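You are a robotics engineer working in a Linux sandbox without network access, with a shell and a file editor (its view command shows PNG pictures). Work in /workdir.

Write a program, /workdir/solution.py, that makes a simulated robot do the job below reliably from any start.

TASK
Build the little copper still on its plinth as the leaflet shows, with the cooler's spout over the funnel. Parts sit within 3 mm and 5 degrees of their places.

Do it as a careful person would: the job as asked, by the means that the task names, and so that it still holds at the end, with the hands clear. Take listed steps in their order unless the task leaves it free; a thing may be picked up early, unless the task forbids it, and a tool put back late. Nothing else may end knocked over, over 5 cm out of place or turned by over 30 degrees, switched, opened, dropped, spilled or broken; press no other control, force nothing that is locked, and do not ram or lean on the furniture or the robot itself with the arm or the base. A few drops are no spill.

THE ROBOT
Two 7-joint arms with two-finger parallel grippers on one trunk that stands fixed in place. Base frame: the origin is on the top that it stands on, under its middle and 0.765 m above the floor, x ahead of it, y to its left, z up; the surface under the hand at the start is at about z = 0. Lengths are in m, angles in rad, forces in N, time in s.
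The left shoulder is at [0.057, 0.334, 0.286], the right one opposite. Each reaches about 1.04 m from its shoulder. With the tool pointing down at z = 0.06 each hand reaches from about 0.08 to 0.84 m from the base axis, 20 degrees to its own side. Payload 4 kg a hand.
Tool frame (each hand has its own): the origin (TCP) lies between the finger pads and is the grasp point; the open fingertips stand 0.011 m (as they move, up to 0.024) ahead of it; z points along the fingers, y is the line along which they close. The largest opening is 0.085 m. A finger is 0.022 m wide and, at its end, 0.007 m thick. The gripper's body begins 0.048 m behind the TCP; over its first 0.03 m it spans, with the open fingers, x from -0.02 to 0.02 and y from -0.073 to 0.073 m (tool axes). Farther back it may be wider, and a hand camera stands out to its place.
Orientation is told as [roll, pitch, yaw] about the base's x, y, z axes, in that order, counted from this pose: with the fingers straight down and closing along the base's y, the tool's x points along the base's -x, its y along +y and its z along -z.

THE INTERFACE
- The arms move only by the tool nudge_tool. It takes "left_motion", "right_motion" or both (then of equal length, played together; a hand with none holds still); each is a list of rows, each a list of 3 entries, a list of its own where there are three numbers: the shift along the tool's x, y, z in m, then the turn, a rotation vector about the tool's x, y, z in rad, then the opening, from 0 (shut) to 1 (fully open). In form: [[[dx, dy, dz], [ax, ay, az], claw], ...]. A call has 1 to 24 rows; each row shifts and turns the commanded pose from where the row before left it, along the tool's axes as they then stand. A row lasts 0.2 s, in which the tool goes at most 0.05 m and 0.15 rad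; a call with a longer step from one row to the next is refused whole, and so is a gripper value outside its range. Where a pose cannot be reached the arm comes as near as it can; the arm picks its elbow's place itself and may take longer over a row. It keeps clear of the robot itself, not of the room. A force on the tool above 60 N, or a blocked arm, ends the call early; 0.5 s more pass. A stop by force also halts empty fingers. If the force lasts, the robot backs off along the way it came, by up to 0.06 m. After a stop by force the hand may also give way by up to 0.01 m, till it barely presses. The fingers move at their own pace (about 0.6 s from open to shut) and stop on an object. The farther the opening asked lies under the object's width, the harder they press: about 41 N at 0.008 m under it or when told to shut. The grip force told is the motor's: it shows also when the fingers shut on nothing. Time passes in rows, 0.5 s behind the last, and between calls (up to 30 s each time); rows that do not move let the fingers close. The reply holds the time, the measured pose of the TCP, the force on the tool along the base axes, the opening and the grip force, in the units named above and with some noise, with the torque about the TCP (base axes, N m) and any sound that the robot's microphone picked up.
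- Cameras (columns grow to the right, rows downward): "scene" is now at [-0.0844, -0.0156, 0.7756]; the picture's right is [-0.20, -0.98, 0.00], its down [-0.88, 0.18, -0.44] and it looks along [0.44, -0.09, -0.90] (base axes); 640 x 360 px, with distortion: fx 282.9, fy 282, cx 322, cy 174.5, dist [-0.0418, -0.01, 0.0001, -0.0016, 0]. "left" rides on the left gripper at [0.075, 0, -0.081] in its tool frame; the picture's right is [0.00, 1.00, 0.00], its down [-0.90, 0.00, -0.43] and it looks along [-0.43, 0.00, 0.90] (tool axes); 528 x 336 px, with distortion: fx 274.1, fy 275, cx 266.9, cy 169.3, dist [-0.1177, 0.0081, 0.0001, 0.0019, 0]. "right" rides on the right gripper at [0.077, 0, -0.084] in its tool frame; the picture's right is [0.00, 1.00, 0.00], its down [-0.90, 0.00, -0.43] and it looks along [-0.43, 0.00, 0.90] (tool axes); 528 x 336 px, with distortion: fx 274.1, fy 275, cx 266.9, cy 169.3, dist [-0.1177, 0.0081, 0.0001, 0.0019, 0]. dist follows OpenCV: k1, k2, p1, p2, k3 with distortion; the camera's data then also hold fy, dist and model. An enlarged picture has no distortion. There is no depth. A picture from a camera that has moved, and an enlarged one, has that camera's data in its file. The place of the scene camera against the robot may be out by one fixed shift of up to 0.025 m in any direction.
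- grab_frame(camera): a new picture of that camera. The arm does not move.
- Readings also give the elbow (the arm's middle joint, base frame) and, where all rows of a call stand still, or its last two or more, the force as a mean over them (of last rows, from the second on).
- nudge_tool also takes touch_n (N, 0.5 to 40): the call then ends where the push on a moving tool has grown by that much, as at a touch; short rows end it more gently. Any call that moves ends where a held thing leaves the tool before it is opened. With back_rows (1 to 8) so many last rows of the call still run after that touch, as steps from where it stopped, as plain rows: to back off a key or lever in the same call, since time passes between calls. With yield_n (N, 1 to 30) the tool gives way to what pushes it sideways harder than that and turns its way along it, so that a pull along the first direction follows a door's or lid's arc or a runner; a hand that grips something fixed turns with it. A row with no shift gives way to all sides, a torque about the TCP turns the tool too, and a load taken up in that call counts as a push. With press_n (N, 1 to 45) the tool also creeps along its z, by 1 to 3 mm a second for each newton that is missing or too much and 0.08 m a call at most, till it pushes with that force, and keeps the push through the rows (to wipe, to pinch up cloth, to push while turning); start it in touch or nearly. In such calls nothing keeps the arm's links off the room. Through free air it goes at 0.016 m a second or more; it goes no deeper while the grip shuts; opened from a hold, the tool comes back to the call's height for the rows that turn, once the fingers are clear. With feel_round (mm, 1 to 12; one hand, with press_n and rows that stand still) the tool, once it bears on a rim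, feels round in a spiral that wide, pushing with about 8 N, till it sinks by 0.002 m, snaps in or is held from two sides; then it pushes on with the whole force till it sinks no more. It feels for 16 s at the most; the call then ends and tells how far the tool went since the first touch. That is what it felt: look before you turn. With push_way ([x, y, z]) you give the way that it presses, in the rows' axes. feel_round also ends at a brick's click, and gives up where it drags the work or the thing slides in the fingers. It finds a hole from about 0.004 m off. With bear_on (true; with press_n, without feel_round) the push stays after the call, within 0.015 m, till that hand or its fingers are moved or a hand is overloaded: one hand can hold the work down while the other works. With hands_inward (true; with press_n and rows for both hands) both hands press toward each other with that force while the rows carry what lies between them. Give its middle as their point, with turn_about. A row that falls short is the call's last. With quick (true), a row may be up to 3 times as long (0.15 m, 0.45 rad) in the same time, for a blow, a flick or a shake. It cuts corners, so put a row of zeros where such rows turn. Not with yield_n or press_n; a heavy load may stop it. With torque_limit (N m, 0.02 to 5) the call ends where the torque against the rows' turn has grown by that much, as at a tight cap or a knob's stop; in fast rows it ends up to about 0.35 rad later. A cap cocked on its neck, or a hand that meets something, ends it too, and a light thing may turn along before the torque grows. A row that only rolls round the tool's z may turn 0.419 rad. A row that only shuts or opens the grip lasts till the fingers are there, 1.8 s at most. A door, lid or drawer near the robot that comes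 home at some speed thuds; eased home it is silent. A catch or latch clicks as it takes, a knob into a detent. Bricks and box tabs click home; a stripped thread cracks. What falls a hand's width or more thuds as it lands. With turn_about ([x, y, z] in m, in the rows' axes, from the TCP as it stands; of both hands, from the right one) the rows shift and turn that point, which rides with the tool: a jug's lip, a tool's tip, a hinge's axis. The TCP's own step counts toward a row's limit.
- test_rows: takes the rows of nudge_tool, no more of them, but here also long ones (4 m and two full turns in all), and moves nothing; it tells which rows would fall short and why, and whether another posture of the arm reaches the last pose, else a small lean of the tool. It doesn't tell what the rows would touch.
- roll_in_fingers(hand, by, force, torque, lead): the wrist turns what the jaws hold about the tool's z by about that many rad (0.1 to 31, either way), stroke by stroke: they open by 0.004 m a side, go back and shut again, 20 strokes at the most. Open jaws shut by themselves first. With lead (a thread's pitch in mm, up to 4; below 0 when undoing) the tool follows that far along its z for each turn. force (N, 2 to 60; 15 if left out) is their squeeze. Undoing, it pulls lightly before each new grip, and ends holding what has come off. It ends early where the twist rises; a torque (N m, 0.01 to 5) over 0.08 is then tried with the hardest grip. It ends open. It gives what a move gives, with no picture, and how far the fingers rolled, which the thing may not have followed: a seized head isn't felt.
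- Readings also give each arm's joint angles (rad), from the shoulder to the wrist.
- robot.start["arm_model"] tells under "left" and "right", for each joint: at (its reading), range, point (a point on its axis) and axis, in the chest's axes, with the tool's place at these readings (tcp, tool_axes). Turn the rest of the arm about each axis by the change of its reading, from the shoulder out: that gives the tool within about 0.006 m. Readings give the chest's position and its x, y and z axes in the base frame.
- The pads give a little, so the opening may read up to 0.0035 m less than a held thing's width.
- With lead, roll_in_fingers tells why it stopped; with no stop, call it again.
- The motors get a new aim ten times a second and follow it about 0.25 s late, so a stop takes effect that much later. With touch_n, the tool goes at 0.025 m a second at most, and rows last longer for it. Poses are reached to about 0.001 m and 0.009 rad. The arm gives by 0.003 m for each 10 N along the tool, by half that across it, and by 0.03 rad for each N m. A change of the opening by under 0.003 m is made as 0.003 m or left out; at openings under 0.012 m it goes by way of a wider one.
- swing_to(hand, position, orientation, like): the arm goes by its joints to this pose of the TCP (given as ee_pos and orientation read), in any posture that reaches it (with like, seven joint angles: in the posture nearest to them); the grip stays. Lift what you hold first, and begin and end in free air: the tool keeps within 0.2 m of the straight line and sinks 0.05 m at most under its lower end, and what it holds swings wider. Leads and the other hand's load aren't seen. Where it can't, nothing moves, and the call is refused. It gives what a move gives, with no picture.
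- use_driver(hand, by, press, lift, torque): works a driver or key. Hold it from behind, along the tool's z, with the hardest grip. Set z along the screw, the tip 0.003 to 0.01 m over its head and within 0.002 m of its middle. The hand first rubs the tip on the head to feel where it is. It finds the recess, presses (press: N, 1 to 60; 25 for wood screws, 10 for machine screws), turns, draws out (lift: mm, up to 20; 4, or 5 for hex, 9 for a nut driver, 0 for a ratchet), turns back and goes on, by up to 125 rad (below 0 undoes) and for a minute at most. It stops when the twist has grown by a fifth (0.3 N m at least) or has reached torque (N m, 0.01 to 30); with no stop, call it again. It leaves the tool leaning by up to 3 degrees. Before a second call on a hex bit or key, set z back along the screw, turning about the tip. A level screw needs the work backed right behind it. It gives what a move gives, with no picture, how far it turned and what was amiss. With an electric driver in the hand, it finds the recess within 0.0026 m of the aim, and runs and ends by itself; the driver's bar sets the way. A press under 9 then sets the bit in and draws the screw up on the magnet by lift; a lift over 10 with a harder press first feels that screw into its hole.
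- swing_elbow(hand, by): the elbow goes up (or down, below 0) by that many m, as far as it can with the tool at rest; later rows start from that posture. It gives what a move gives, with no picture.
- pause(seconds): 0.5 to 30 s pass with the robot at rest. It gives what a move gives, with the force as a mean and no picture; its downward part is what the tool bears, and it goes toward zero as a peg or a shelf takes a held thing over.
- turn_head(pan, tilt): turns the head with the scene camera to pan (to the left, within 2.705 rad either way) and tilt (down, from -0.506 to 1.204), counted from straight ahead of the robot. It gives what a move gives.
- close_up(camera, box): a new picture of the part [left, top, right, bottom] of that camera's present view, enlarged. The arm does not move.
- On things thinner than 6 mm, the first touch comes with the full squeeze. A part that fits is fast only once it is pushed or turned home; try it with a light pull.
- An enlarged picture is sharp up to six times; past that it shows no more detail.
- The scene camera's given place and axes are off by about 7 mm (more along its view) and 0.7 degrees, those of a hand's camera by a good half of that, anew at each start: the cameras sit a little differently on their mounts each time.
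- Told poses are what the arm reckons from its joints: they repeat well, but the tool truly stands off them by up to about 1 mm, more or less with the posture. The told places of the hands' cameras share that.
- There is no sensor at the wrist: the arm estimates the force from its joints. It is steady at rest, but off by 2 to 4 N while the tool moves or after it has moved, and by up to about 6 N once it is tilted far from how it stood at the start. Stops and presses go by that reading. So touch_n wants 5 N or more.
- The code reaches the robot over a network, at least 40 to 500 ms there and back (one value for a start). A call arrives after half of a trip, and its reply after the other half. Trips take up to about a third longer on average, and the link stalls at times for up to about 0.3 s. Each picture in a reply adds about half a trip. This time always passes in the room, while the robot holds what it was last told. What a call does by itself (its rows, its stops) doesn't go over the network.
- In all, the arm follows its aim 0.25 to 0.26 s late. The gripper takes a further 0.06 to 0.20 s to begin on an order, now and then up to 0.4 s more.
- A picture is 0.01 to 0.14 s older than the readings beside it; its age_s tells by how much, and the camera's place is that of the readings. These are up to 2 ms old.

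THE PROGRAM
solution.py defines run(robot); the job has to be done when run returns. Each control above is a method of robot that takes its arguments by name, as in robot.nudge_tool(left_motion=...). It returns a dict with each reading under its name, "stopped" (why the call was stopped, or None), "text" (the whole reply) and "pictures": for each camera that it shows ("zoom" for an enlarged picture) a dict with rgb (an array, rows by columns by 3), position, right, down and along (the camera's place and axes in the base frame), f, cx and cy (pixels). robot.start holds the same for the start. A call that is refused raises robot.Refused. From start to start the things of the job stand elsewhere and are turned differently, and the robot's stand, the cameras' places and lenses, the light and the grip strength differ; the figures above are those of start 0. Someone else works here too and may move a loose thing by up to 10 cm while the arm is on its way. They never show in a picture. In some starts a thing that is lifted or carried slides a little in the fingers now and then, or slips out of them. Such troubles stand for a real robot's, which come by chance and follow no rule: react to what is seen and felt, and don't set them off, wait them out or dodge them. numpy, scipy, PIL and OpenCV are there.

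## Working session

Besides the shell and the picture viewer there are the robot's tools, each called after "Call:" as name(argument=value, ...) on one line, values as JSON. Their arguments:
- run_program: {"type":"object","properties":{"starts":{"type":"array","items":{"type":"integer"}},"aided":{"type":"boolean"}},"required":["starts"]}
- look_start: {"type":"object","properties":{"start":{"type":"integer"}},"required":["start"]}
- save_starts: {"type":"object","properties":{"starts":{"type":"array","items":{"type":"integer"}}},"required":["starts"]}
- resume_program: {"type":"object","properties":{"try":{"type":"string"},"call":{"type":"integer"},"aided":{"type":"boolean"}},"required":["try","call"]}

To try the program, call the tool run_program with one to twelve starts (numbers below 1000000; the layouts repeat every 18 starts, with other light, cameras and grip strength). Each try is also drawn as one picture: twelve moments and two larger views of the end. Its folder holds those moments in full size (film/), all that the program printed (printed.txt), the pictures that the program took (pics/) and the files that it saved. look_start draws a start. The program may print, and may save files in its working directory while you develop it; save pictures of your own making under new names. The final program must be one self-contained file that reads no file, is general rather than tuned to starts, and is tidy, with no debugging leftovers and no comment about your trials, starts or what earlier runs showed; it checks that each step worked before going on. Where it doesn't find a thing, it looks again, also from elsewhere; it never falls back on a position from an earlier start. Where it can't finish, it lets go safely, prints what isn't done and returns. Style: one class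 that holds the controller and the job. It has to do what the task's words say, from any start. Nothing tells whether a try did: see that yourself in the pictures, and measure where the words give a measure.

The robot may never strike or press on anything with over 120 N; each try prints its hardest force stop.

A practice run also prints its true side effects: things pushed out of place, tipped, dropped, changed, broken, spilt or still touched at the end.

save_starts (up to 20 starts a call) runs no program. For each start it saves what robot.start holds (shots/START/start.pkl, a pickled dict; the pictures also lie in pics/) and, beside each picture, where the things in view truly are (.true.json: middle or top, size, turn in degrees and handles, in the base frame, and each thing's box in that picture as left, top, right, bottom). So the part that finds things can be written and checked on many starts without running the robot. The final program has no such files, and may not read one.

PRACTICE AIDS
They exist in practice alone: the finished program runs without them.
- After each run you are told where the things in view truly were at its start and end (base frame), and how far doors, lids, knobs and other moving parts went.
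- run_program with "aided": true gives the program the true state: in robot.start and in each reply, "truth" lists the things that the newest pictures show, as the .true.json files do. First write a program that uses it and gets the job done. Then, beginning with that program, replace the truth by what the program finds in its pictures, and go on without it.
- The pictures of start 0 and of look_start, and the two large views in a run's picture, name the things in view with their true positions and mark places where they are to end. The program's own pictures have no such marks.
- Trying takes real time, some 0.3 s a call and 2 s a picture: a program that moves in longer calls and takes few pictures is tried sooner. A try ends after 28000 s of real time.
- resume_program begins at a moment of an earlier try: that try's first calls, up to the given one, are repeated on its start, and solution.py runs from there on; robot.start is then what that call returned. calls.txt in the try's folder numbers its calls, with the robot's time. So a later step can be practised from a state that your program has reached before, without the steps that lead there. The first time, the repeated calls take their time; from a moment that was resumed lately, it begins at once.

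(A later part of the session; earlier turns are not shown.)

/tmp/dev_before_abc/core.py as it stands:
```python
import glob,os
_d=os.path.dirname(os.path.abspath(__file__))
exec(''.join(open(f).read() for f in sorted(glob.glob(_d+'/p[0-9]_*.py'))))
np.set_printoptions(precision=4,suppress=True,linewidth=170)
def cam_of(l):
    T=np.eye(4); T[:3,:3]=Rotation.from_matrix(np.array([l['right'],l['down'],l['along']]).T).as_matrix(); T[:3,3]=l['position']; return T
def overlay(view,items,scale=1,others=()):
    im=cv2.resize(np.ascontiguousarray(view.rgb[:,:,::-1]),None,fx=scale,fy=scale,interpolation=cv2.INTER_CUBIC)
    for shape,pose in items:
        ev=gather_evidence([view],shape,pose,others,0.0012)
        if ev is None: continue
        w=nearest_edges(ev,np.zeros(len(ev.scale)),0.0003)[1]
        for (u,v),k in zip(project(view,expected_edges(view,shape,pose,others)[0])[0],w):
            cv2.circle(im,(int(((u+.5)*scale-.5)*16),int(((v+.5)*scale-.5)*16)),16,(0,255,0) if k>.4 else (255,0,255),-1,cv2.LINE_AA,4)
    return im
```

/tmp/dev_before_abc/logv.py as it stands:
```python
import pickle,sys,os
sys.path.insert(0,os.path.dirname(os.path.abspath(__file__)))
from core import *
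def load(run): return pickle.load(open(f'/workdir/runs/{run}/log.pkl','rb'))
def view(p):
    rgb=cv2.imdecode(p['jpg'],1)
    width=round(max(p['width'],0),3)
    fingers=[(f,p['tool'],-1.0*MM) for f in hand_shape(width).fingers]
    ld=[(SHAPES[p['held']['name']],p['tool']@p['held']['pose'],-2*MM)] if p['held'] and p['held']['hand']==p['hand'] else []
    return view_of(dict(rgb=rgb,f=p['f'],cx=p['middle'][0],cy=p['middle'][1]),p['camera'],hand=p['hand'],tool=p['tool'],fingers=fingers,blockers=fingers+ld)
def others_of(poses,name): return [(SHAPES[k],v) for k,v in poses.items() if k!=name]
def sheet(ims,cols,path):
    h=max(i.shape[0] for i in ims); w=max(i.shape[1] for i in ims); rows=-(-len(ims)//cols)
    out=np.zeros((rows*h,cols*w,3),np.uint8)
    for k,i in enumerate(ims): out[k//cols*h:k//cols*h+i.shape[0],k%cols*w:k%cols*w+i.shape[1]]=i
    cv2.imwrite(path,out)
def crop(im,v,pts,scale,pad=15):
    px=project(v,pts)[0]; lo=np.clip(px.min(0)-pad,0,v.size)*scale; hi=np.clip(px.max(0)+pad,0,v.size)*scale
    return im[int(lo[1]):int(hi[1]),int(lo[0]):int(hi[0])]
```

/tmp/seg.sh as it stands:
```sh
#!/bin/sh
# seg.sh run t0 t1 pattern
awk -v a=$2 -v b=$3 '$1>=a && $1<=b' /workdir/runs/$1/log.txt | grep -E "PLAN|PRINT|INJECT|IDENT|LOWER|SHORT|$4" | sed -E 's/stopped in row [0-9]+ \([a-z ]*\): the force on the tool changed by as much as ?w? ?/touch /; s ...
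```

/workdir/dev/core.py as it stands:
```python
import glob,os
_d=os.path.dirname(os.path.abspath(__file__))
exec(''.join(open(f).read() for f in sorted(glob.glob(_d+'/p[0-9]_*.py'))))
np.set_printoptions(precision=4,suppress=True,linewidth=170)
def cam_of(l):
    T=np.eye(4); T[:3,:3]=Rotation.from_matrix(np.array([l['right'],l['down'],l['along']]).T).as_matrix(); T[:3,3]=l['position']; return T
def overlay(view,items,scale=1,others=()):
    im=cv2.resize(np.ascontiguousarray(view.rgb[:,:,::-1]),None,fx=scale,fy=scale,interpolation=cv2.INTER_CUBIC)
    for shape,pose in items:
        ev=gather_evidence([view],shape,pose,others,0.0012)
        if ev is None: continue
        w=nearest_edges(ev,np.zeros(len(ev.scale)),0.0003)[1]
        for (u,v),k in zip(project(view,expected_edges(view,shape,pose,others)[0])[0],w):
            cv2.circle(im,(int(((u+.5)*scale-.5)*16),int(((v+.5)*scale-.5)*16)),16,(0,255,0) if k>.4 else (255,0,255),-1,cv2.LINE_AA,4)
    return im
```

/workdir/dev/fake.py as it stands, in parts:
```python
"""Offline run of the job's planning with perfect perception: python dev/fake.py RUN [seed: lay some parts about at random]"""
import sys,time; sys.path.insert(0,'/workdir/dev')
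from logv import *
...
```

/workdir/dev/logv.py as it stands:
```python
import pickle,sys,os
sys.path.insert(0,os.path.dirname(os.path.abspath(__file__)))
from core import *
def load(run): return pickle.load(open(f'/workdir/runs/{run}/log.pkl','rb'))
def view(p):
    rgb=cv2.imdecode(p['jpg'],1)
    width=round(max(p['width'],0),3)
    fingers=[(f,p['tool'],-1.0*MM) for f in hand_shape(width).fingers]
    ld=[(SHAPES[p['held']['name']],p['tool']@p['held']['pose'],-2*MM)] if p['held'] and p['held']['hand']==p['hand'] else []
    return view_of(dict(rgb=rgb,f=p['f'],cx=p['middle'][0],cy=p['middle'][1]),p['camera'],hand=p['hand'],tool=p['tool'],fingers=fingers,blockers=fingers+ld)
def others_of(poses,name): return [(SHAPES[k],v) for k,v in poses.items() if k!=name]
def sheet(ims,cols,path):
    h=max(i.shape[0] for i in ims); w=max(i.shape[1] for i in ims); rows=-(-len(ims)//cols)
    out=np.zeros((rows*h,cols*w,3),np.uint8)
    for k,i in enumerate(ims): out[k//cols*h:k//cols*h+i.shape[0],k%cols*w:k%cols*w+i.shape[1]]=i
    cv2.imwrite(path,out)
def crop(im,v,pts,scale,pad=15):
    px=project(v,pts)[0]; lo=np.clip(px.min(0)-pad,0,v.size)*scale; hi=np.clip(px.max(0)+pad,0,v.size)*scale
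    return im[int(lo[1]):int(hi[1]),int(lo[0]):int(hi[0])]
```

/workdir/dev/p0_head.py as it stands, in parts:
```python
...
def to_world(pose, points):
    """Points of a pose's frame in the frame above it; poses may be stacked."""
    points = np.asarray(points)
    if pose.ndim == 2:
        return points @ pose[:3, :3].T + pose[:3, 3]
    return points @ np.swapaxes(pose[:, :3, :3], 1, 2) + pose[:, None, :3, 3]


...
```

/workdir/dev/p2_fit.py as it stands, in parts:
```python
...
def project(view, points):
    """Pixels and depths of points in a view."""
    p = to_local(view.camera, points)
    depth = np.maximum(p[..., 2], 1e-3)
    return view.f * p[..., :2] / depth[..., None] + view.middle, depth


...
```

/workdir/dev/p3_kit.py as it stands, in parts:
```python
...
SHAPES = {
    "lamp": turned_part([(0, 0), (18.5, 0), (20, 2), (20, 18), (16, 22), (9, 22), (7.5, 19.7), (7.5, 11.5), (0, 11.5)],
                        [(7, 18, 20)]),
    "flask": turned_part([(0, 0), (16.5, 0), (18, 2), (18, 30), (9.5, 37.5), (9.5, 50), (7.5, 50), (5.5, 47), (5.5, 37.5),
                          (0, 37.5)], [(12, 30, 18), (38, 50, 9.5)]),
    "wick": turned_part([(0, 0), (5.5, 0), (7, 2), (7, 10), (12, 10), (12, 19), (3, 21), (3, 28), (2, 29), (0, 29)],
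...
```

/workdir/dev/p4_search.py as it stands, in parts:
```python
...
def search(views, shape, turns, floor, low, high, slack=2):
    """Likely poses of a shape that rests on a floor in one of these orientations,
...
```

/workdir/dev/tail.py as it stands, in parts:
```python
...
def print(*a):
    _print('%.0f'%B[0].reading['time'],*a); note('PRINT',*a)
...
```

```bash
cd /workdir && cat dev/p6_plan.py
```

```text
# ---------------------------------------------------------------- planning

HOME_YAW = 150 * DEG
HOME = tool_pose((0.22, 0.63, 0.36), yaw=HOME_YAW)
PARKED = {hand: for_hand(hand, HOME) for hand in HANDS}
HOME_JOINTS = [-1.08, 0.07, 0.0, 1.62, 0.0, 1.45, 1.6]
PILLAR = shape_of(lathe([(0, 0), (55, 0), (55, 700), (0, 700)]))
PILLARS = [(PILLAR, pose_of(foot)) for foot in ((0.057, 0.334, 0), (0.057, -0.334, 0), (-0.03, 0, 0))]
IDLE_HAND = shape_of(block((-60, -80, -340), (100, 80, 15), 40))
SPINS = np.array([spun(angle) for angle in np.arange(0, 360, 15) * DEG])
STAND_OFF, ASIDE_RISE = 0.07, 0.013
DRAWN_BACK = pose_of(UP * -STAND_OFF)
OPEN_SPOT = np.array([0.4, 0.15])
CRUISE = 0.105  # clears any loose part, wherever it has been put
SPARE, RELEASE_SPARE = (16 * MM, 9 * MM), 8 * MM
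COMFORT, FAIR_COST, REGRIP_COST = 8 * MM, 4.5, 1.0
TAKING, PUTTING = 0, 1


def gaps_to(obstacles, points, room):
    """For stacked sets of points, how much more than their room they keep from each obstacle."""
    low, high = points.min(axis=(0, 1)), points.max(axis=(0, 1))
    gaps = np.ones((len(obstacles), len(points)))
    for gap, (shape, pose) in zip(gaps, obstacles):
        centre = to_world(pose, shape.centre)
        if np.linalg.norm(centre - np.clip(centre, low, high)) < shape.reach + 0.03:
            local = to_local(pose, points)
            near = np.all(np.abs(local - shape.centre) < shape.high - shape.centre + 0.03, axis=-1)
            distance = np.ones(near.shape)
            distance[near] = distance_to(shape, local[near])
            gap[:] = (distance - room).min(axis=1)
    return gaps


def crowding(poses, skin, room, obstacles):
    """A cost for stacked poses of a skin that grows as it nears the table or a
    thing, and is infinite where it lacks its room."""
    points = to_world(poses, skin)
    gaps = np.vstack([(points[..., 2] - room).min(axis=1), gaps_to(obstacles, points, room)])
    return np.where(gaps < 0, np.inf, np.maximum(1 - gaps / COMFORT, 0) ** 2).sum(axis=0)


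def crowding_along(poses, opening, ways, lengths, obstacles, cost):
    """Adds to a cost the worst crowding of the hand as it draws away from each pose."""
    hand, worst = hand_shape(opening), np.zeros(len(poses))
    for length in lengths:
        left = np.isfinite(cost + worst)
        if left.any():
            there = shifted(poses, ways * length)[left]
            worst[left] = np.maximum(worst[left], crowding(there, hand.skin, hand.room, obstacles))
    return cost + worst


def posture_cost(hand, poses, way, length):
    """A cost for tool poses that lean or that come near the arm's limits, there or further along a way."""
    room = np.minimum(joint_room(hand, poses), joint_room(hand, shifted(poses, way * length)))
    lean = angle_between(poses[:, :3, 2], -UP)
    return np.where((room > 0.08) & (lean < 100 * DEG), 0.8 * (lean / (45 * DEG)) ** 1.5 + 2 * np.maximum(0.35 - room, 0), np.inf)


def grips_across(shape):
    """Grips across a part's cylinders: tool poses, width and a cost that favours a long line of contact."""
    for rank, (foot, top, radius) in enumerate(np.array(shape.grips) * MM):
        heights = np.linspace(top - 4.5 * MM, foot + 4.5 * MM, 1 + int((top - foot) / (14 * MM)))
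        line, tip, thin = UP * np.linspace(foot, top, 120)[:, None], tip_ahead(2 * radius), radius < 6 * MM
        depths, asides = ((3.2, 4.5, 7.5, 11), (0, 6, -8)) if thin else ((1.3, 2.5, 4.5, 7.5, 11), (0, 6))
        for height, depth, aside, lean in product(heights, depths, asides, range(-165, 181, 15)):
            base = tool_pose(UP * height, pitch=lean * DEG) @ pose_of((np.sign(np.sin(2 * lean * DEG)) * aside * MM, 0, depth * MM - tip))
            x, _, z = to_local(base, line).T
            contact = (top - foot) * np.mean((np.abs(x) < 10 * MM) & (z < tip) & (z > tip - 35 * MM)) / MM
            shallow = depth < 0.07 * min(abs(lean), 180 - abs(lean), 45 if thin else 60)
            if not (contact < 5.4 or shallow or (aside and (lean % 90 == 0 or top - foot > 15 * MM))):
                cost = 0.3 * rank + 0.04 * (max(16 - contact, 0) + max(7.5 - depth, 0) + abs(aside)) + 0.2 * max(8 - contact, 0) ** 2
                yield shape.grip_frames[rank] @ SPINS @ base, 2 * radius, cost


def grips_by_ends(shape):
    """Grips from end to end, for a part that has rolled against something."""
    length = shape.high[2]
    for roll in (-90, 90):
        yield SPINS @ tool_pose(UP * length / 2, roll=roll * DEG) @ pose_of(UP * (6 * MM - tip_ahead(length))), length, 1.5


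@cache
def grips_of(name):
    """The ways to hold a part that leave the hand clear of it. Each has tool
    poses in the part's frame, spun about the held cylinder, and their costs."""
    shape, grips = SHAPES[name], []
    for poses, width, cost in chain(grips_across(shape), grips_by_ends(shape) if name in FLAT_ENDED else []):
        trial = poses[:1] if shape.round else poses
        gaps = [gaps_to([(shape, np.eye(4))], to_world(shifted(trial, -trial[:, :3, 2] * back), hand.skin), hand.room * share)
                for hand, share, back in [(hand_shape(width + 3 * MM), 0.2, 0)]
                + [(hand_shape(width + SPARE[1]), 0.6, back) for back in np.arange(0, STAND_OFF, 0.01)]]
        cost = np.where(np.min(gaps, axis=(0, 1)) > 0, cost, np.inf) * np.ones(len(poses))
        if np.isfinite(cost).any():
            grips.append(Record(poses=poses, width=width, cost=cost))
    return grips


def way_out(shape, pose, parts):
    """The direction in which a part comes free of the others: straight up, unless one overhangs it."""
    def scraping(way):
        points = to_world(np.array([shifted(pose, way * length) for length in np.arange(4, 70, 6) * MM]), shape.skin)
        return np.maximum(-gaps_to(parts, points, 0.5 * MM).min(axis=1), 0).sum() + 5 * MM * (1 - way[2]) ** 0.5

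    return min(tilted((0, 25, 50))[:, :, 2], key=scraping)


def seat_of(name, poses):
    """Where a part belongs, from the poses of the things that take it."""
    _, *hosts = SEATS[name]
    points = np.array([to_world(poses[host], np.multiply(point, MM)) for host, point, _ in hosts])
    own = np.mean([point for _, _, point in hosts], axis=0) * MM
    yaw = heading(poses["plinth"]) if len(hosts) == 1 else np.arctan2(*(points[1] - points[0])[1::-1])
    return pose_of(points.mean(axis=0), UP * yaw) @ pose_of(-own)


def centring(name, poses):
    """A small shift from a part's seat toward its place in a still without play, so that the play does not add up."""
    ideal = {"plinth": poses["plinth"]}
    for part in SEATS:
        ideal[part] = seat_of(part, ideal)
    gap = (ideal[name] - seat_of(name, poses))[:3, 3] * [1, 1, 0]
    return unit(gap) * min(np.linalg.norm(gap), 1 * MM)


def alike(shape, a, b, shift, turn):
    """Whether two poses of a shape differ by less than this; a round shape's spin does not count."""
    angle = angle_between(a[:3, 2], b[:3, 2]) if shape.round else np.linalg.norm(turn_between(a, b))
    return np.linalg.norm(to_world(a, shape.centre) - to_world(b, shape.centre)) < shift and angle < turn


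def resting_poses(name, poses):
    """Poses at which a part can be put aside: on the freest spot of the bare table ahead
    of either tray, and for a pipe that has left them, in its bushes."""
    shape, stand = SHAPES[name], poses["cooler tray"] @ PIPE_STAND
    rests = [stand] if name == "pipe" and not (name in poses and alike(shape, poses[name], stand, 0.01, 10 * DEG)) else []
    taken = cKDTree(np.vstack([to_world(pose, SHAPES[other].skin) for other, pose in poses.items() if other != name])[:, :2])
    turns = [turn for tilt in RESTING_TILTS[name]
             for turn in turned([0] if shape.round and tilt % 180 == 0 else range(0, 360, 45), rolls=[-tilt])]
    for tray, side in (("boiler tray", 1), ("cooler tray", -1)):
        grid = to_world(poses[tray], np.array(list(product(range(190, 301, 10), range(-20, 71, 10), [0]))) * [MM, side * MM, 0])
        free = taken.query(grid[:, :2])[0]
        best = np.argmax(np.minimum(free, 0.1) - 0.1 * grid[:, 0])
        if free[best] > shape.reach + 0.01:
            rests += [posed(shape, turn, grid[best] - UP * ((shape.skin - shape.centre) @ turn[2]).min()) for turn in turns]
    return rests


def taking_costs(picks, width, way, obstacles, cost):
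    """Adds to a cost the crowding of the hand as it comes to a part and lifts it, for each spare opening."""
    cost = crowding_along(picks, width, way, (0, 0.012, 0.03, 0.05), obstacles, cost)
    return np.array([crowding_along(picks, width + spare, -picks[:, :3, 2], (0, 0.01, 0.022, 0.036, 0.052, STAND_OFF),
                                    obstacles, cost + 0.4 * rank) for rank, spare in enumerate(SPARE)])


def placing_cost(places, width, rise, obstacles, cost):
    """Adds to a cost the crowding of the hand as it lowers a part, lets go and draws back."""
    cost = crowding_along(places, width, UP, np.linspace(0, rise, 4), obstacles, cost)
    return crowding_along(places, width + RELEASE_SPARE, -places[:, :3, 2], (0, 0.015, 0.035, STAND_OFF), obstacles, cost)


def holding_costs(tools, grips, rise, shunned):
    """For tool poses by state, grip and spin: the costs of taking and of putting with either
    hand, and a first guess at the crowding, from the table alone. Grips like the
    shunned tool poses are taken only for want of others."""
    hands = [hand_shape(grip.width) for grip in grips]
    guess = np.stack([2 * crowding(tools[:, g].reshape(-1, 4, 4), hand.skin[hand.hull], hand.room[hand.hull], [])
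                      .reshape(len(tools), -1) + 0.15 for g, hand in enumerate(hands)], axis=1)
    own = np.zeros(guess.shape) + [grip.cost for grip in grips]
    own[0] += sum(np.sum(tools[0, ..., :3, :3] * tried[:3, :3], axis=(-1, -2)) > 2.7 for tried in shunned)
    able = np.isfinite(guess + own) & (tools[..., 2, 2] < 0.2)
    poses, costs = tools[able], np.full((2, *able.shape, len(HANDS)), np.inf)
    for h, hand in enumerate(HANDS):
        costs[TAKING, able, h] = (own[able] + posture_cost(hand, poses, -poses[:, :3, 2], STAND_OFF)
                                  + 2 * np.maximum(-SIDE[hand] * poses[:, 1, 3], 0) + 0.03 * np.abs(wrist_joints(hand, poses, 0)[3]))
        costs[PUTTING, able, h] = posture_cost(hand, poses, UP, rise + 0.05)
    return costs, guess


def cheapest_series(costs, goal):
    """The cost and the legs (from state, to state, hold) of the cheapest way from
    the first state to a goal, given the costs of taking and putting by state and hold."""
    taking, putting = costs.reshape(2, len(goal), -1)
    to_go = np.where(goal, 0, np.inf)
    for _ in range(5):
        landing = putting + (to_go + REGRIP_COST * ~goal)[:, None]
        leaving = taking + landing.min(axis=0)
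        to_go = np.where(goal, 0, leaving.min(axis=1))
    state, legs = 0, []
    while np.isfinite(to_go[0]) and not goal[state]:
        hold = leaving[state].argmin()
        legs.append((state, state := landing[:, hold].argmin(), np.unravel_index(hold, costs.shape[2:])))
    return to_go[0], legs


def plan_carry(name, pose, goals, rise, obstacles, rests=(), shunned=(), limit=30):
    """The first carry of the best series that takes a part from its pose, if need be by way
    of rests, to one of the goals, onto which it is lowered by rise; None if all cost over
    the limit. Crowding is worked out only for the holds of the series that looks best so far."""
    shape, grips, states = SHAPES[name], grips_of(name), np.array([pose, *rests, *goals])
    goal, way = np.arange(len(states)) > len(rests), way_out(shape, pose, [(s, p) for s, p in obstacles if s.grips])
    tools = states[:, None, None] @ np.array([grip.poses for grip in grips])
    plain, guess = holding_costs(tools, grips, rise, shunned)
    costs, checked = plain + guess[..., None], {}
    while True:
        cost, legs = cheapest_series(costs.min(axis=3, keepdims=True) if shape.round else costs, goal)
        holds = {(phase, leg[phase], leg[2][0]) for leg in legs for phase in (TAKING, PUTTING)}
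        if cost > limit or holds <= checked.keys():
            break
        for key in holds - checked.keys():
            phase, state, g = key
            start = np.where(np.isfinite(plain[key]).any(axis=1), 0, np.inf)
            checked[key] = (placing_cost(tools[state, g], grips[g].width, rise if goal[state] else ASIDE_RISE, obstacles, start)[None]
                            if phase == PUTTING else taking_costs(tools[state, g], grips[g].width, UP if state else way, obstacles, start))
            costs[key] = plain[key] + checked[key].min(axis=0)[:, None]
    if cost > limit:
        return None
    _, state, (g, spin, h) = legs[0]
    spin = costs[TAKING, 0, g, :, h].argmin() if shape.round else spin
    return Record(cost=cost, name=name, hand=HANDS[h], grip=grips[g].poses[spin], width=grips[g].width, way=way, goal=states[state],
                  opening=grips[g].width + SPARE[checked[TAKING, 0, g][:, spin].argmin()])


def plan_place(held, tool, goals, rise, obstacles):
    """The tool pose that best brings a part, as it is held, to one of the goals,
    with that goal's index; earlier goals are preferred. None if there is none."""
    shape = SHAPES[held.name]
    spins = SPINS if shape.round else SPINS[:1]
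    in_hand = held.planned if alike(shape, held.planned, held.pose, 3 * MM, 4 * DEG) else held.pose
    places = np.concatenate([goal @ spins for goal in goals]) @ np.linalg.inv(in_hand)
    index = np.arange(len(places)) // len(spins)
    cost = posture_cost(held.hand, places, UP, rise + 0.05) + 5 * (index > 0) - 0.1 * np.sum(places[:, :3, :3] * tool[:3, :3], axis=(1, 2))
    cost = placing_cost(places, held.width, rise, obstacles, cost)
    return Record(place=places[cost.argmin()], index=index[cost.argmin()]) if np.isfinite(cost.min()) else None


def obstacles_among(poses, *left_out):
    return PILLARS + [(SHAPES[name], pose) for name, pose in poses.items() if name not in left_out]


def plan_step(name, poses, loose, shunned):
    """The next carry toward seating a part: onto its seat if a fair grip allows it, else to a
    place where it can be gripped anew, else a carry of the loose part that is in the way."""
    pose, seat, rise = poses[name], seat_of(name, poses), SEATS[name][0] * MM
    descent = to_world(np.array([shifted(seat, UP * height) for height in np.linspace(0, rise + 0.05, 8)]), SHAPES[name].skin)

    def seating(*left_out):
        obstacles = obstacles_among(poses, name, *left_out)
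        if np.any(gaps_to([(SHAPES[other], poses[other]) for other in set(loose) - {name, *left_out}], descent, 10 * MM) < 0):
            return None
        return (plan_carry(name, pose, [seat], rise, obstacles, (), shunned[name], FAIR_COST)
                or plan_carry(name, pose, [seat], rise, obstacles, resting_poses(name, poses), shunned[name]))

    if plan := seating():
        return plan
    gaps = {other: min(np.linalg.norm(poses[other][:2, 3] - p[:2, 3]) for p in (pose, seat)) - SHAPES[other].reach
            for other in loose if other != name}
    near = [other for other in sorted(gaps, key=gaps.get) if gaps[other] < 0.1]
    if not near or not seating(*near):
        return None
    plans = (plan_carry(other, poses[other], resting_poses(other, poses), ASIDE_RISE, obstacles_among(poses, other), (), shunned[other])
             for other in chain(filter(seating, near), near))
    return next(filter(None, plans), None)


def aimed(mount, target, yaw, pitch, distance):
    """The tool pose from which a camera on this mount sees a target, clear above the fingers."""
    pose = tool_pose((0, 0, 0), pitch=pitch * DEG, yaw=yaw * DEG)
    return shifted(pose, target - to_world(pose @ mount, unit(np.array([0, -0.2, 1])) * distance))


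def plan_look(hand, mount, target, direction, distance, obstacles):
    """The cost and the tool pose of the best look at a target from about this direction and distance."""
    stops = list(product(range(0, 360, 20), (-30, -15, 0, 15, 30), distance * np.array([1, 1.2, 1.45, 1.75])))
    poses = np.array([aimed(mount, target, *stop) for stop in stops])
    sight = (poses @ mount)[:, :3, 3] - target
    cost = (posture_cost(hand, poses, UP, 0.05) + 4 * angle_between(sight, direction)
            + np.linalg.norm(sight, axis=1) / distance + np.where(poses[:, 2, 3] < CRUISE + 0.02, np.inf, 0))
    cost = crowding_along(poses, MAX_OPENING, UP, (-0.015, 0.02), obstacles, cost)
    return cost.min(), poses[cost.argmin()]


def plan_route(hand, start, end, opening, load, obstacles):
    """The lowest free path between two tool poses: up, across and down, if need be by
    way of the open middle of the table. The load holds points of a carried part in
    the tool's frame. None if there is none."""
    shape = hand_shape(opening)
    skin, room = np.vstack([shape.skin, load]), np.r_[np.maximum(shape.room, 8 * MM), np.full(len(load), 9 * MM)]
    limit = min(0, joint_room(hand, start[None])[0] - 0.05)

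    def free(path, first_room, last_room):
        fine = np.concatenate([straight(a, b, 0.015) for a, b in zip(path, path[1:])])
        rooms = np.linspace(first_room, last_room, len(fine) + 1)[1:]
        return joint_room(hand, fine).min() > limit and np.isfinite(crowding(fine, skin, rooms, obstacles)).all()

    def over(pose, height, load_room):
        """A free pose at this height, straight over a pose or else slanting toward the open table."""
        tight, snug = (np.r_[0.5 * shape.room, np.full(len(load), r)] for r in (load_room, 0))
        inward = unit(np.r_[OPEN_SPOT * [1, SIDE[hand]] - pose[:2, 3], 0])
        for drift in (0, 0.04, 0.1, 0.18):
            top = shifted(pose, UP * max(height - pose[2, 3], 0) + inward * drift)
            if free([top, top], room, room) and (free([top, pose], room, snug) if drift else free([top, pose], tight, tight)):
                return top
        return None

    def cruising(pose):
        return pose[2, 3] + CRUISE - (skin @ pose[2, :3] + pose[2, 3]).min()

    lowest = min(start[2, 3], end[2, 3])
    if np.linalg.norm(end[:2, 3] - start[:2, 3]) > 0.08:
        lowest = max(lowest, cruising(start), cruising(end))
    for height in np.arange(lowest, 0.5, 0.02):
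        if (first := over(start, height, -0.01)) is None or (last := over(end, height, 0)) is None:
            continue
        inward = [shifted(pose, [max(0.35 - pose[0, 3], 0), -0.3 * pose[1, 3], 0]) for pose in (first, last)]
        for stops in ([first, last], [first, inward[1], last], [first, inward[0], last], [first, *inward, last]):
            across = [pose for a, b in zip(stops, stops[1:]) for pose in sweep(hand, a, b)]
            if free([first, *across], room, room):
                return [first, first, *across, last, end]
    return None
```

```bash
cd /workdir && /tmp/seg.sh 027_start49 405 470 'PLAN|PRINT|LOWER|SHORT|IDENT' 200; /tmp/seg.sh 027_start52 1030 1082 'held|standing|seated|LOWER|unmoved' 200; cat > /tmp/q20.py <<'E'
import re,glob
for r in sorted(glob.glob('/workdir/runs/02[1-7]_*/log.txt')):
    held=False; L=open(r).read().split('\n')
    for i,l in enumerate(L):
        if ' held ' in l: held=True
        if 'LOWER' in l or 'PRINT' in l or 'INJECT' in l: held=False
        m=re.search(r' move .* w (\S+)/(\d+)',l)
        if m and held and int(m[2])<12: print(r[14:-8],l[:40],m[0][-12:],'| next',L[i+1][:90])
E
python /tmp/q20.py | head -20
```

```text
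 405.6 c213 move l 1 touch SHORT None z 156.1 err [ 0.08 0.04 -70.3 ] [0. 0. 0.] F [-0.3 -0.8 -0.9] w 51.5/26 q [1.4, 1.0, -0.1, 0.8, 0.1, 1.4, -0.9]
 405.6 c213 PRINT the left arm fell short of where it was sent
 414.8 c221 move l 1 touch SHORT touch z 93.5 err [-0.14 -0.23 6.13] [ 4.11 -5.39 0.19] F [-0.5 -0.2 2.4] w 51.5/25 q [1.4, 1.0, -0.1, 0.9, 0.1, 1.2, -0.9]
 414.8 c221 LOWER pedestal aside [0. 0.] above 0.1 lateral [-0.14 -0.23] F [-0.5 -0.2 2.4] 
1035.0 c543 held thermometer sup 0.69 n 83 [-0.76 0.34 2.02] [ 0.03 0.87 -0.03] 
1041.6 c548 standing pipe sup 0.56 n 438 [ 0.23 0.53 -0. ] [ 0.14 0.22 -0.22] 
1041.6 c548 held thermometer sup 0.72 n 84 [-0.1 0.05 -0.14] [ 0.01 -0.49 -0. ] 
1049.3 c553 move l 1 touch SHORT touch z 272.3 err [ 0.27 -0.48 3.17] [-0.68 0.76 0.42] F [-0.4 0.6 1.4] w 25.6/33 q [0.4, 0.1, -0.2, 1.9, -0.3, 1.1, -1.7]
1049.3 c553 LOWER thermometer aside [-0.03 -0.54] above -2.8 lateral [ 0.24 -1.02] F [-0.4 0.6 1.4] 
1053.3 c557 standing thermometer sup 0.69 n 93 [ 1.16 2.91 -0. ] [-0.1 0.03 0. ] 
1053.3 c557 seated thermometer 1 sup 0.69 n 93 [ 1.16 2.91 -0. ] [-0.1 0.03 0. ] True 
1070.9 c563 unmoved flask 0.57/231, funnel 0.59/331, stove 0.74/122, pedestal 0.52/333, boiler 0.68/479, tub 0.62/810, seal 0.54/310, coil 0.50/693, column 0.49/348, head 0.46/424, pipe 0.49/677, ther
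1081.4 c565 PRINT The still is built.
021_start11 2080.0 c1018   move l 13  ok z 290.7 err .2] w 20.8/0 | next 2081.7 c1019   move l 2  ok z 290.7 err [ 0.22 -0.16 -0.01] [1.88 0.61 0.45] F [-1.4  1.  
021_start11 2081.7 c1019   move l 2  ok z 290.7 err  .2] w 85.3/0 | next 2081.7 c1020   look l #325 f 370
021_start11 2085.8 c1021   move l 16  ok z 290.7 err .2] w 85.3/0 | next 2085.8 c1022   look l #326 f 370
021_start11 2089.1 c1023   move l 12  ok z 291.0 err .4] w 85.3/0 | next 2089.1 c1024   look l #327 f 370
021_start11 2091.7 c1025   move l 8  ok z 290.6 err  .8] w 85.3/0 | next 2091.7 c1026   look l #328 f 370
021_start11 2095.4 c1027   move l 13  ok z 271.6 err .9] w 85.3/0 | next 2095.4 c1028   look l #329 f 370
021_start11 2103.7 c1030   move l 33  ok z 290.7 err .9] w 85.3/0 | next 2103.7 c1031   look l #330 f 370
021_start11 2107.0 c1032   move l 12  ok z 269.4 err .9] w 85.3/0 | next 2107.0 c1033   look l #331 f 370
021_start11 2112.2 c1034   move l 21  ok z 360.2 err .5] w 85.3/0 | next 2115.5 c1035   move r 13  ok z 297.1 err [-1.27  0.04 -0.89] [-2.67 -1.37  3.35] F [ 1.8 -
021_start11 2117.3 c1036   move r 2  ok z 296.9 err  .6] w 85.3/0 | next 2117.3 c1037   look r #332 f 370
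021_start11 2121.6 c1038   move r 16  ok z 298.9 err .5] w 85.3/0 | next 2121.6 c1039   look r #333 f 370
021_start11 2124.9 c1040   move r 12  ok z 297.6 err .6] w 85.3/0 | next 2124.9 c1041   look r #334 f 370
021_start11 2127.4 c1042   move r 8  ok z 297.0 err  .7] w 85.3/0 | next 2127.4 c1043   look r #335 f 370
021_start11 2130.7 c1044   move r 12  ok z 278.6 err .9] w 85.3/0 | next 2130.7 c1045   look r #336 f 370
021_start11 2138.9 c1047   move r 33  ok z 297.1 err . ] w 85.3/0 | next 2138.9 c1048   look r #337 f 370
021_start11 2142.3 c1049   move r 12  ok z 276.3 err .6] w 85.3/0 | next 2142.3 c1050   look r #338 f 370
021_start11 2151.8 c1052   move r 28  ok z 362.9 err .4] w 85.3/0 | next 2151.8 c1053   look r #339 f 370
021_start11 2156.9 c1054   move r 20  ok z 362.5 err .1] w 85.3/0 | next 2156.9 c1055   look r #340 f 370
021_start11 2174.0 c1056   move r 2  ok z 362.5 err  . ] w 27.3/0 | next 2184.7 c1058   move r 47  ok z 121.4 err [ 0.49  0.8  -0.14] [-0.33  1.67  2.41] F [ 1.8 -
021_start11 2184.7 c1058   move r 47  ok z 121.4 err .1] w 27.3/0 | next 2184.7 c1059   look r #341 f 212
```

```bash
cd /workdir && cat > /tmp/v2.py <<'E'
import sys; sys.path.insert(0,'/workdir/dev')
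from logv import *
ims=[]
for run in sys.argv[1:]:
    L=load(run); P=L['pics']; ks=[i for i,p in enumerate(P) if p['held'] and p['held']['name']=='thermometer']
    S=SHAPES['thermometer']
    for k in (ks[0]-1,ks[0],ks[-1],ks[-1]+1):
        p=P[k]; v=view(p); nx=P[k+1]
        pose=p['tool']@p['held']['pose'] if p['held'] else p['poses']['thermometer']
        v.blockers=v.fingers
        im=overlay(v,[(S,pose)],3); c=project(v,to_world(pose,S.centre))[0]*3
        x,y=np.clip(c-[240,200],0,np.array(im.shape[1::-1])-[480,400]).astype(int); im=im[y:y+400,x:x+480].copy()
        cv2.putText(im,'%s #%d'%(run[4:],k),(5,15),0,0.5,(0,255,255),1); ims.append(im)
sheet(ims,4,'/tmp/v2.png')
E
python /tmp/v2.py 027_start52 024_start27 027_start46; grep -h 'held thermometer\|LOWER thermo\|seated thermo' runs/027_start{46,49,50,51}/log.txt runs/023_*/log.txt | cut -c1-130
```

```text
 856.9 c488  held thermometer sup 0.78 n 74 [-0.13  0.13 -0.12] [-0.01 -0.27  0.  ] 
 863.3 c493  held thermometer sup 0.86 n 74 [ 0.01  0.03 -0.03] [-0.01  0.02  0.  ] 
 870.0 c498  LOWER thermometer aside [0.84 0.37] above -0.6 lateral [1.27 0.14] F [-0.9  0.  -0.5] 
 873.9 c502  seated thermometer 1 sup 0.76 n 92 [ 0.22  0.55 -0.  ] [-0.  0.  0.] True 
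1002.4 c553  held thermometer sup 0.79 n 77 [-0.27  0.26 -0.2 ] [ 0.06 -0.17 -0.02] 
1009.6 c558  held thermometer sup 0.77 n 77 [0.16 0.06 0.02] [-0.02 -0.57  0.  ] 
1016.6 c563  LOWER thermometer aside [ 0.51 -0.33] above -0.6 lateral [ 0.76 -0.5 ] F [-1.3 -0.3  2.2] 
1020.3 c567  seated thermometer 1 sup 0.76 n 92 [ 0.6   0.96 -0.  ] [0.01 0.01 0.  ] True 
1028.6 c525  held thermometer sup 0.85 n 78 [ 0.02 -0.18 -0.02] [ 0.03 -0.19 -0.01] 
1035.6 c530  held thermometer sup 0.66 n 82 [0.03 0.04 0.04] [ 0.04  0.41 -0.01] 
1042.7 c535  LOWER thermometer aside [-0.81 -0.59] above -0.1 lateral [-0.34 -1.03] F [-0.9 -1.7  1. ] 
1046.4 c539  seated thermometer 1 sup 0.57 n 92 [ 0.64  0.97 -0.  ] [ 0.01 -0.    0.  ] True 
 787.6 c476  held thermometer sup 0.79 n 80 [-0.18  0.41 -0.12] [-0.   -0.34  0.  ] 
 794.1 c481  held thermometer sup 0.75 n 80 [-0.02  0.05  0.01] [-0.    0.06  0.  ] 
 800.6 c486  LOWER thermometer aside [-0.79 -0.62] above -0.5 lateral [-0.54 -0.49] F [-0.3  0.7  1.5] 
 804.1 c490  seated thermometer 1 sup 0.79 n 93 [-0.87  0.12  0.  ] [ 0.04 -0.01  0.  ] True 
1003.6 c512  held thermometer sup 0.92 n 73 [-0.33  0.71 -0.19] [ 0.1  -0.07  0.  ] 
1011.9 c517  held thermometer sup 0.85 n 74 [-0.03  0.1   0.01] [0.02 0.04 0.  ] 
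1019.9 c522  LOWER thermometer above -0.2 lateral [ 0.18 -0.15] F [2.  0.6 1.1] 
1024.3 c526  seated thermometer 1 sup 0.87 n 92 [0.54 0.24 0.  ] [ 0.03  0.02 -0.  ] True 
 865.3 c519  held thermometer sup 0.82 n 78 [-0.51 -0.3  -0.26] [-0.05  0.09  0.01] 
 872.4 c524  held thermometer sup 0.81 n 77 [-0.05 -0.02 -0.01] [-0.02 -0.14  0.01] 
 879.1 c529  LOWER thermometer above -0.3 lateral [ 0.18 -0.08] F [-0.5  2.8  1.9] 
 882.9 c533  seated thermometer 1 sup 0.73 n 93 [ 0.56 -0.42 -0.  ] [ 0.05 -0.02 -0.  ] True 
 989.5 c573  held thermometer sup 0.85 n 78 [-0.2   0.09 -0.07] [-0.01  0.08  0.  ] 
 996.7 c578  held thermometer sup 0.82 n 79 [-0.03  0.02  0.04] [-0.02  0.07  0.01] 
1003.5 c583  LOWER thermometer above -0.3 lateral [ 0.03 -0.12] F [-2.5  1.5  0.8] 
1007.3 c587  seated thermometer 1 sup 0.83 n 93 [ 0.35  0.14 -0.  ] [ 0.01 -0.02  0.  ] True 
1100.1 c611  held thermometer sup 0.85 n 72 [0.82 1.16 0.49] [ 0.16 -0.26  0.  ] 
1106.8 c616  held thermometer sup 0.79 n 72 [ 0.03  0.14 -0.01] [ 0.01 -0.03  0.  ] 
1113.6 c621  LOWER thermometer above -0.6 lateral [ 0.48 -0.17] F [ 0.1 -0.2  0.4] 
1117.3 c625  seated thermometer 1 sup 0.85 n 91 [-1.67  0.82  0.  ] [-0.02 -0.02  0.  ] True 
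1930.4 c794  held thermometer sup 0.66 n 86 [-0.51 -0.53 -0.28] [-0.04  0.44  0.01] 
1938.5 c799  held thermometer sup 0.72 n 94 [ 0.16 -0.19  0.18] [ 0.03  1.15 -0.01] 
1946.7 c804  LOWER thermometer above -0.7 lateral [ 0.16 -0.56] F [0.7 2.  0.4] 
1951.2 c808  seated thermometer 1 sup 0.57 n 93 [ 0.81  0.42 -0.  ] [ 0.11 -0.04  0.  ] True 
```

View /tmp/v2.png

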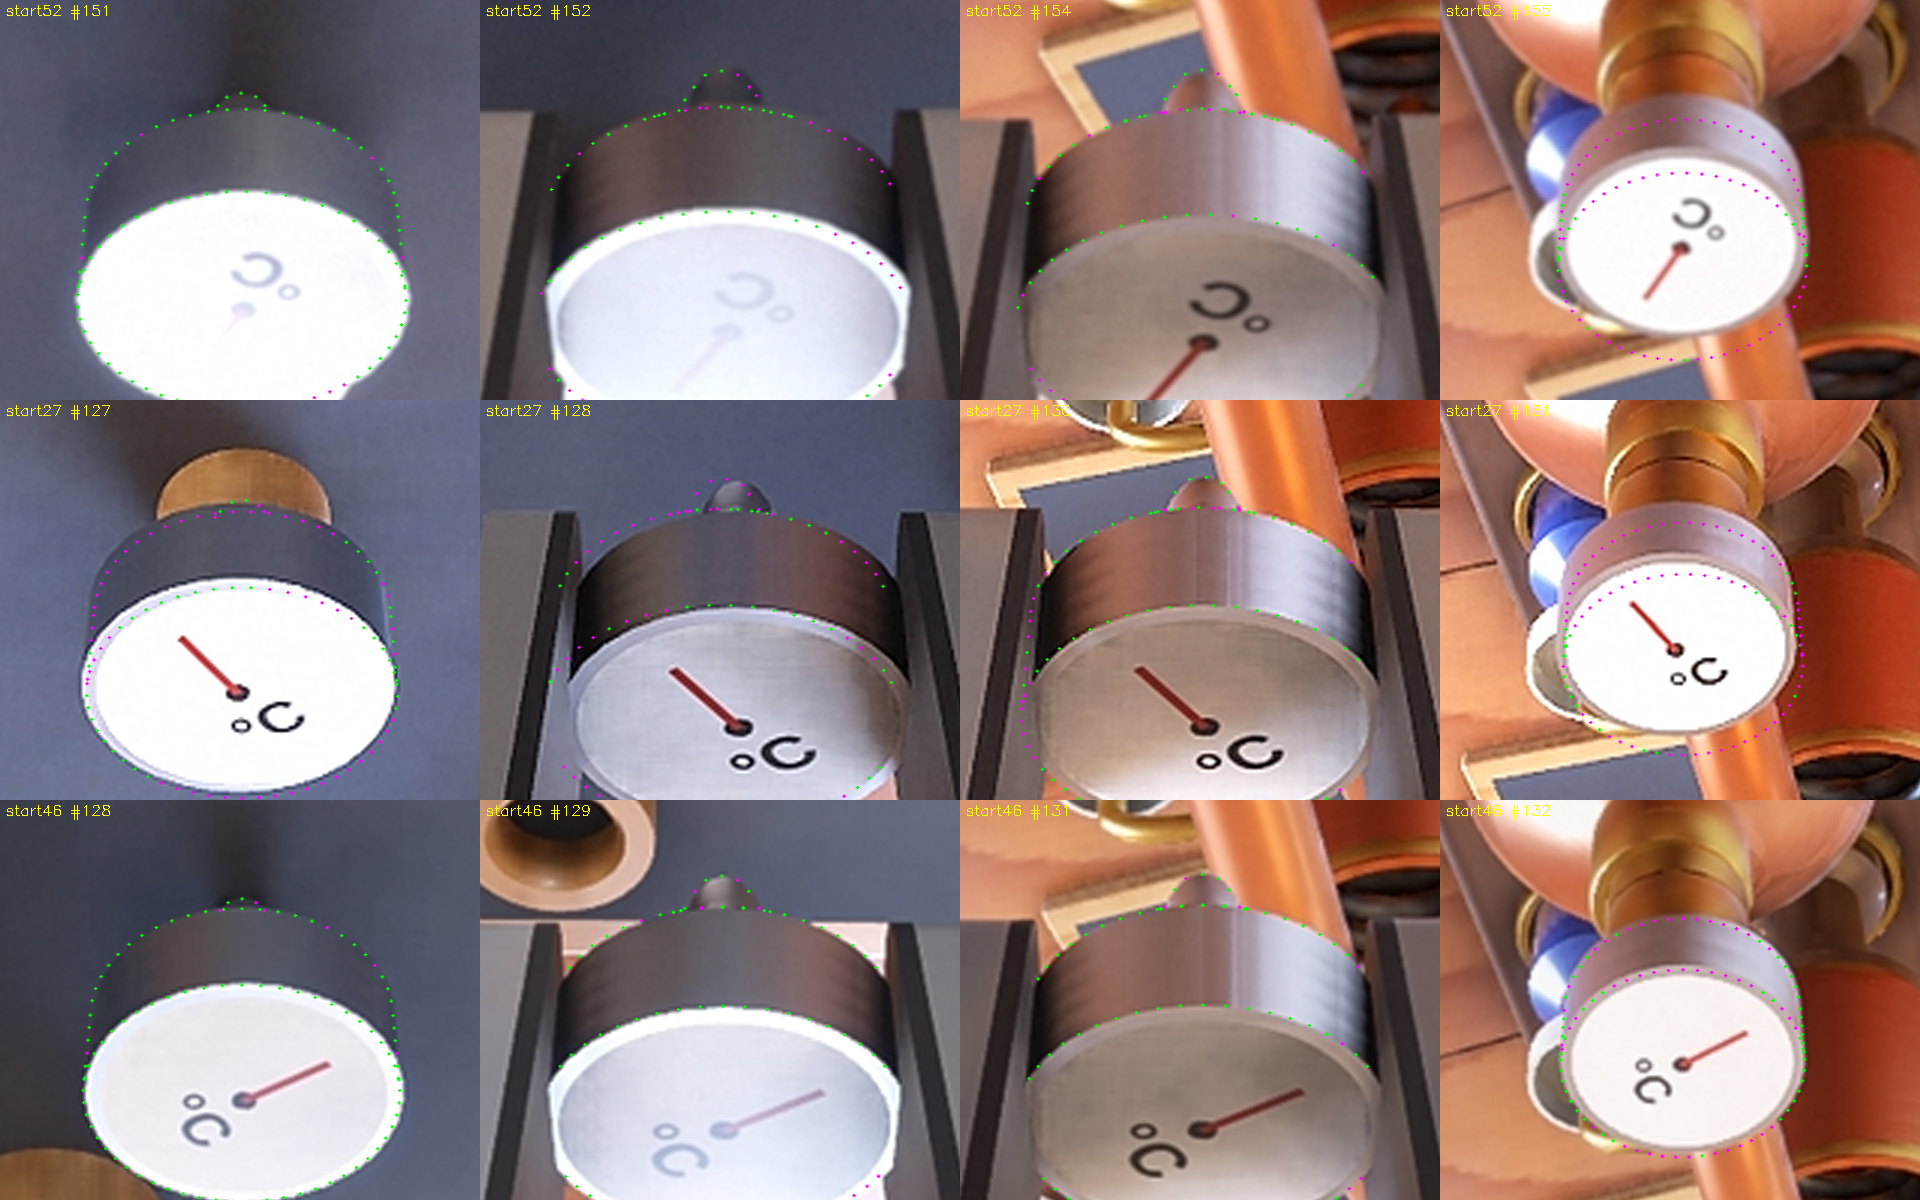

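```bash
cd /workdir && cat > /tmp/q21.py <<'E'
import re,glob,numpy as np
np.set_printoptions(precision=1,suppress=True)
for r in sorted(glob.glob('/workdir/runs/02[1-7]_*/log.txt')):
    L=open(r).read().split('\n'); tot=[]
    for i,l in enumerate(L):
        if 'PLAN' in l: tot=[]
        m=re.search(r' held (\w+) sup (\S+) n \d+ \[([^]]*)\] \[([^]]*)\]',l)
        if m:
            d=np.array(m[3].split(),float); a=np.array(m[4].split(),float)
            if abs(d[2])>1.4 or np.abs(a).max()>3: tot.append('%s sup %s %s %s perp %.1f'%(m[1],m[2],d,a,0.83*d[0]+0.55*d[2]))
        m=re.search(r'LOWER (\w+).* above (\S+)',l)
        if m and tot: print(r[14:-8],' ; '.join(tot),'=> above',m[2]); tot=[]
E
python /tmp/q21.py; grep -n 'slack' dev/p1_bodies.py
```

```text
021_start0 pipe sup 0.68 [1.2 0.5 2.5] [-0.8  0.9  1.2] perp 2.3 => above 0.0
021_start1 thermometer sup 0.70 [-3.2  0.6  8.2] [0.3 3.2 0.8] perp 1.9 => above 36.7
021_start11 column sup 0.81 [-0.3 -0.   5.4] [-0.  -0.1 -0. ] perp 2.7 => above -1.5
021_start8 pipe sup 0.67 [1.  0.2 9.1] [-0.8  0.7  0.5] perp 5.8 => above 2.2
021_start8 thermometer sup 0.69 [-0.   1.2  2.2] [ 0.1  4.  -0.6] perp 1.2 => above -0.9
022_start1 pipe sup 0.55 [ 3.3  0.5 -4.6] [-0.9 -1.1 -1.9] perp 0.2 => above -0.6
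022_start12 tub sup 0.67 [ 0.   0.1 11.6] [-0.3  1.3  0. ] perp 6.4 => above -0.5
022_start14 pipe sup 0.46 [4.1 2.  6.2] [0.6 5.9 4.2] perp 6.8 => above -4.6
022_start14 pipe sup 0.52 [2.  0.5 2.7] [-0.5  0.   1.5] perp 3.2 => above -1.1
022_start3 stove sup 0.80 [ 6.6 -0.2 12.6] [ 0.4 -0.4 -0.8] perp 12.4 => above 0.4
022_start9 boiler sup 0.74 [ 1.7 -0.   5.5] [-0.1  2.4  0. ] perp 4.4 => above 0.2
022_start9 pipe sup 0.63 [-1.3 -0.2  5.9] [-0.7 -3.8 -0.8] perp 2.2 => above 4.1
023_start18 lamp sup 0.82 [-1.5  1.   3.2] [ 0.  -0.2  0. ] perp 0.5 => above -0.3
023_start20 funnel sup 0.79 [ 0.3  0.1 -4.2] [ 0.2 -0.2  0. ] perp -2.1 => above 0.3
023_start22 flask sup 0.80 [-2.2 -0.2  2.2] [0.  0.3 0.2] perp -0.6 => above -1.6
024_start24 boiler sup 0.76 [ 0.3 -0.   4.4] [ 0.1  0.6 -0. ] perp 2.7 => above 0.5
024_start26 wick sup 0.84 [-0.3 -0.1  2.8] [ 0.1 -0.5  0. ] perp 1.3 => above 0.5
024_start26 thermometer sup 0.77 [-0.8 -0.1  4.6] [ 0.   0.3 -0. ] perp 1.9 => above -1.6
024_start27 funnel sup 0.89 [-3.7  0.7  5.9] [0.4 0.3 0.9] perp 0.2 => above -4.6
024_start27 thermometer sup 0.82 [-1.2  0.2  2. ] [-0.   0.5  0. ] perp 0.2 => above -2.1
027_start52 flask sup 0.73 [ 1.5 -0.   4.4] [-0.   0.1  0. ] perp 3.7 => above 0.3
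027_start52 thermometer sup 0.69 [-0.8  0.3  2. ] [ 0.   0.9 -0. ] perp 0.5 => above -2.8
140:    traits = {"round": len(bodies) == 1, "templates": {}, "grips": [], "grip_frames": [np.eye(4)] * 2, "slack": 3.5 * MM, "telltale": None, **traits}
```

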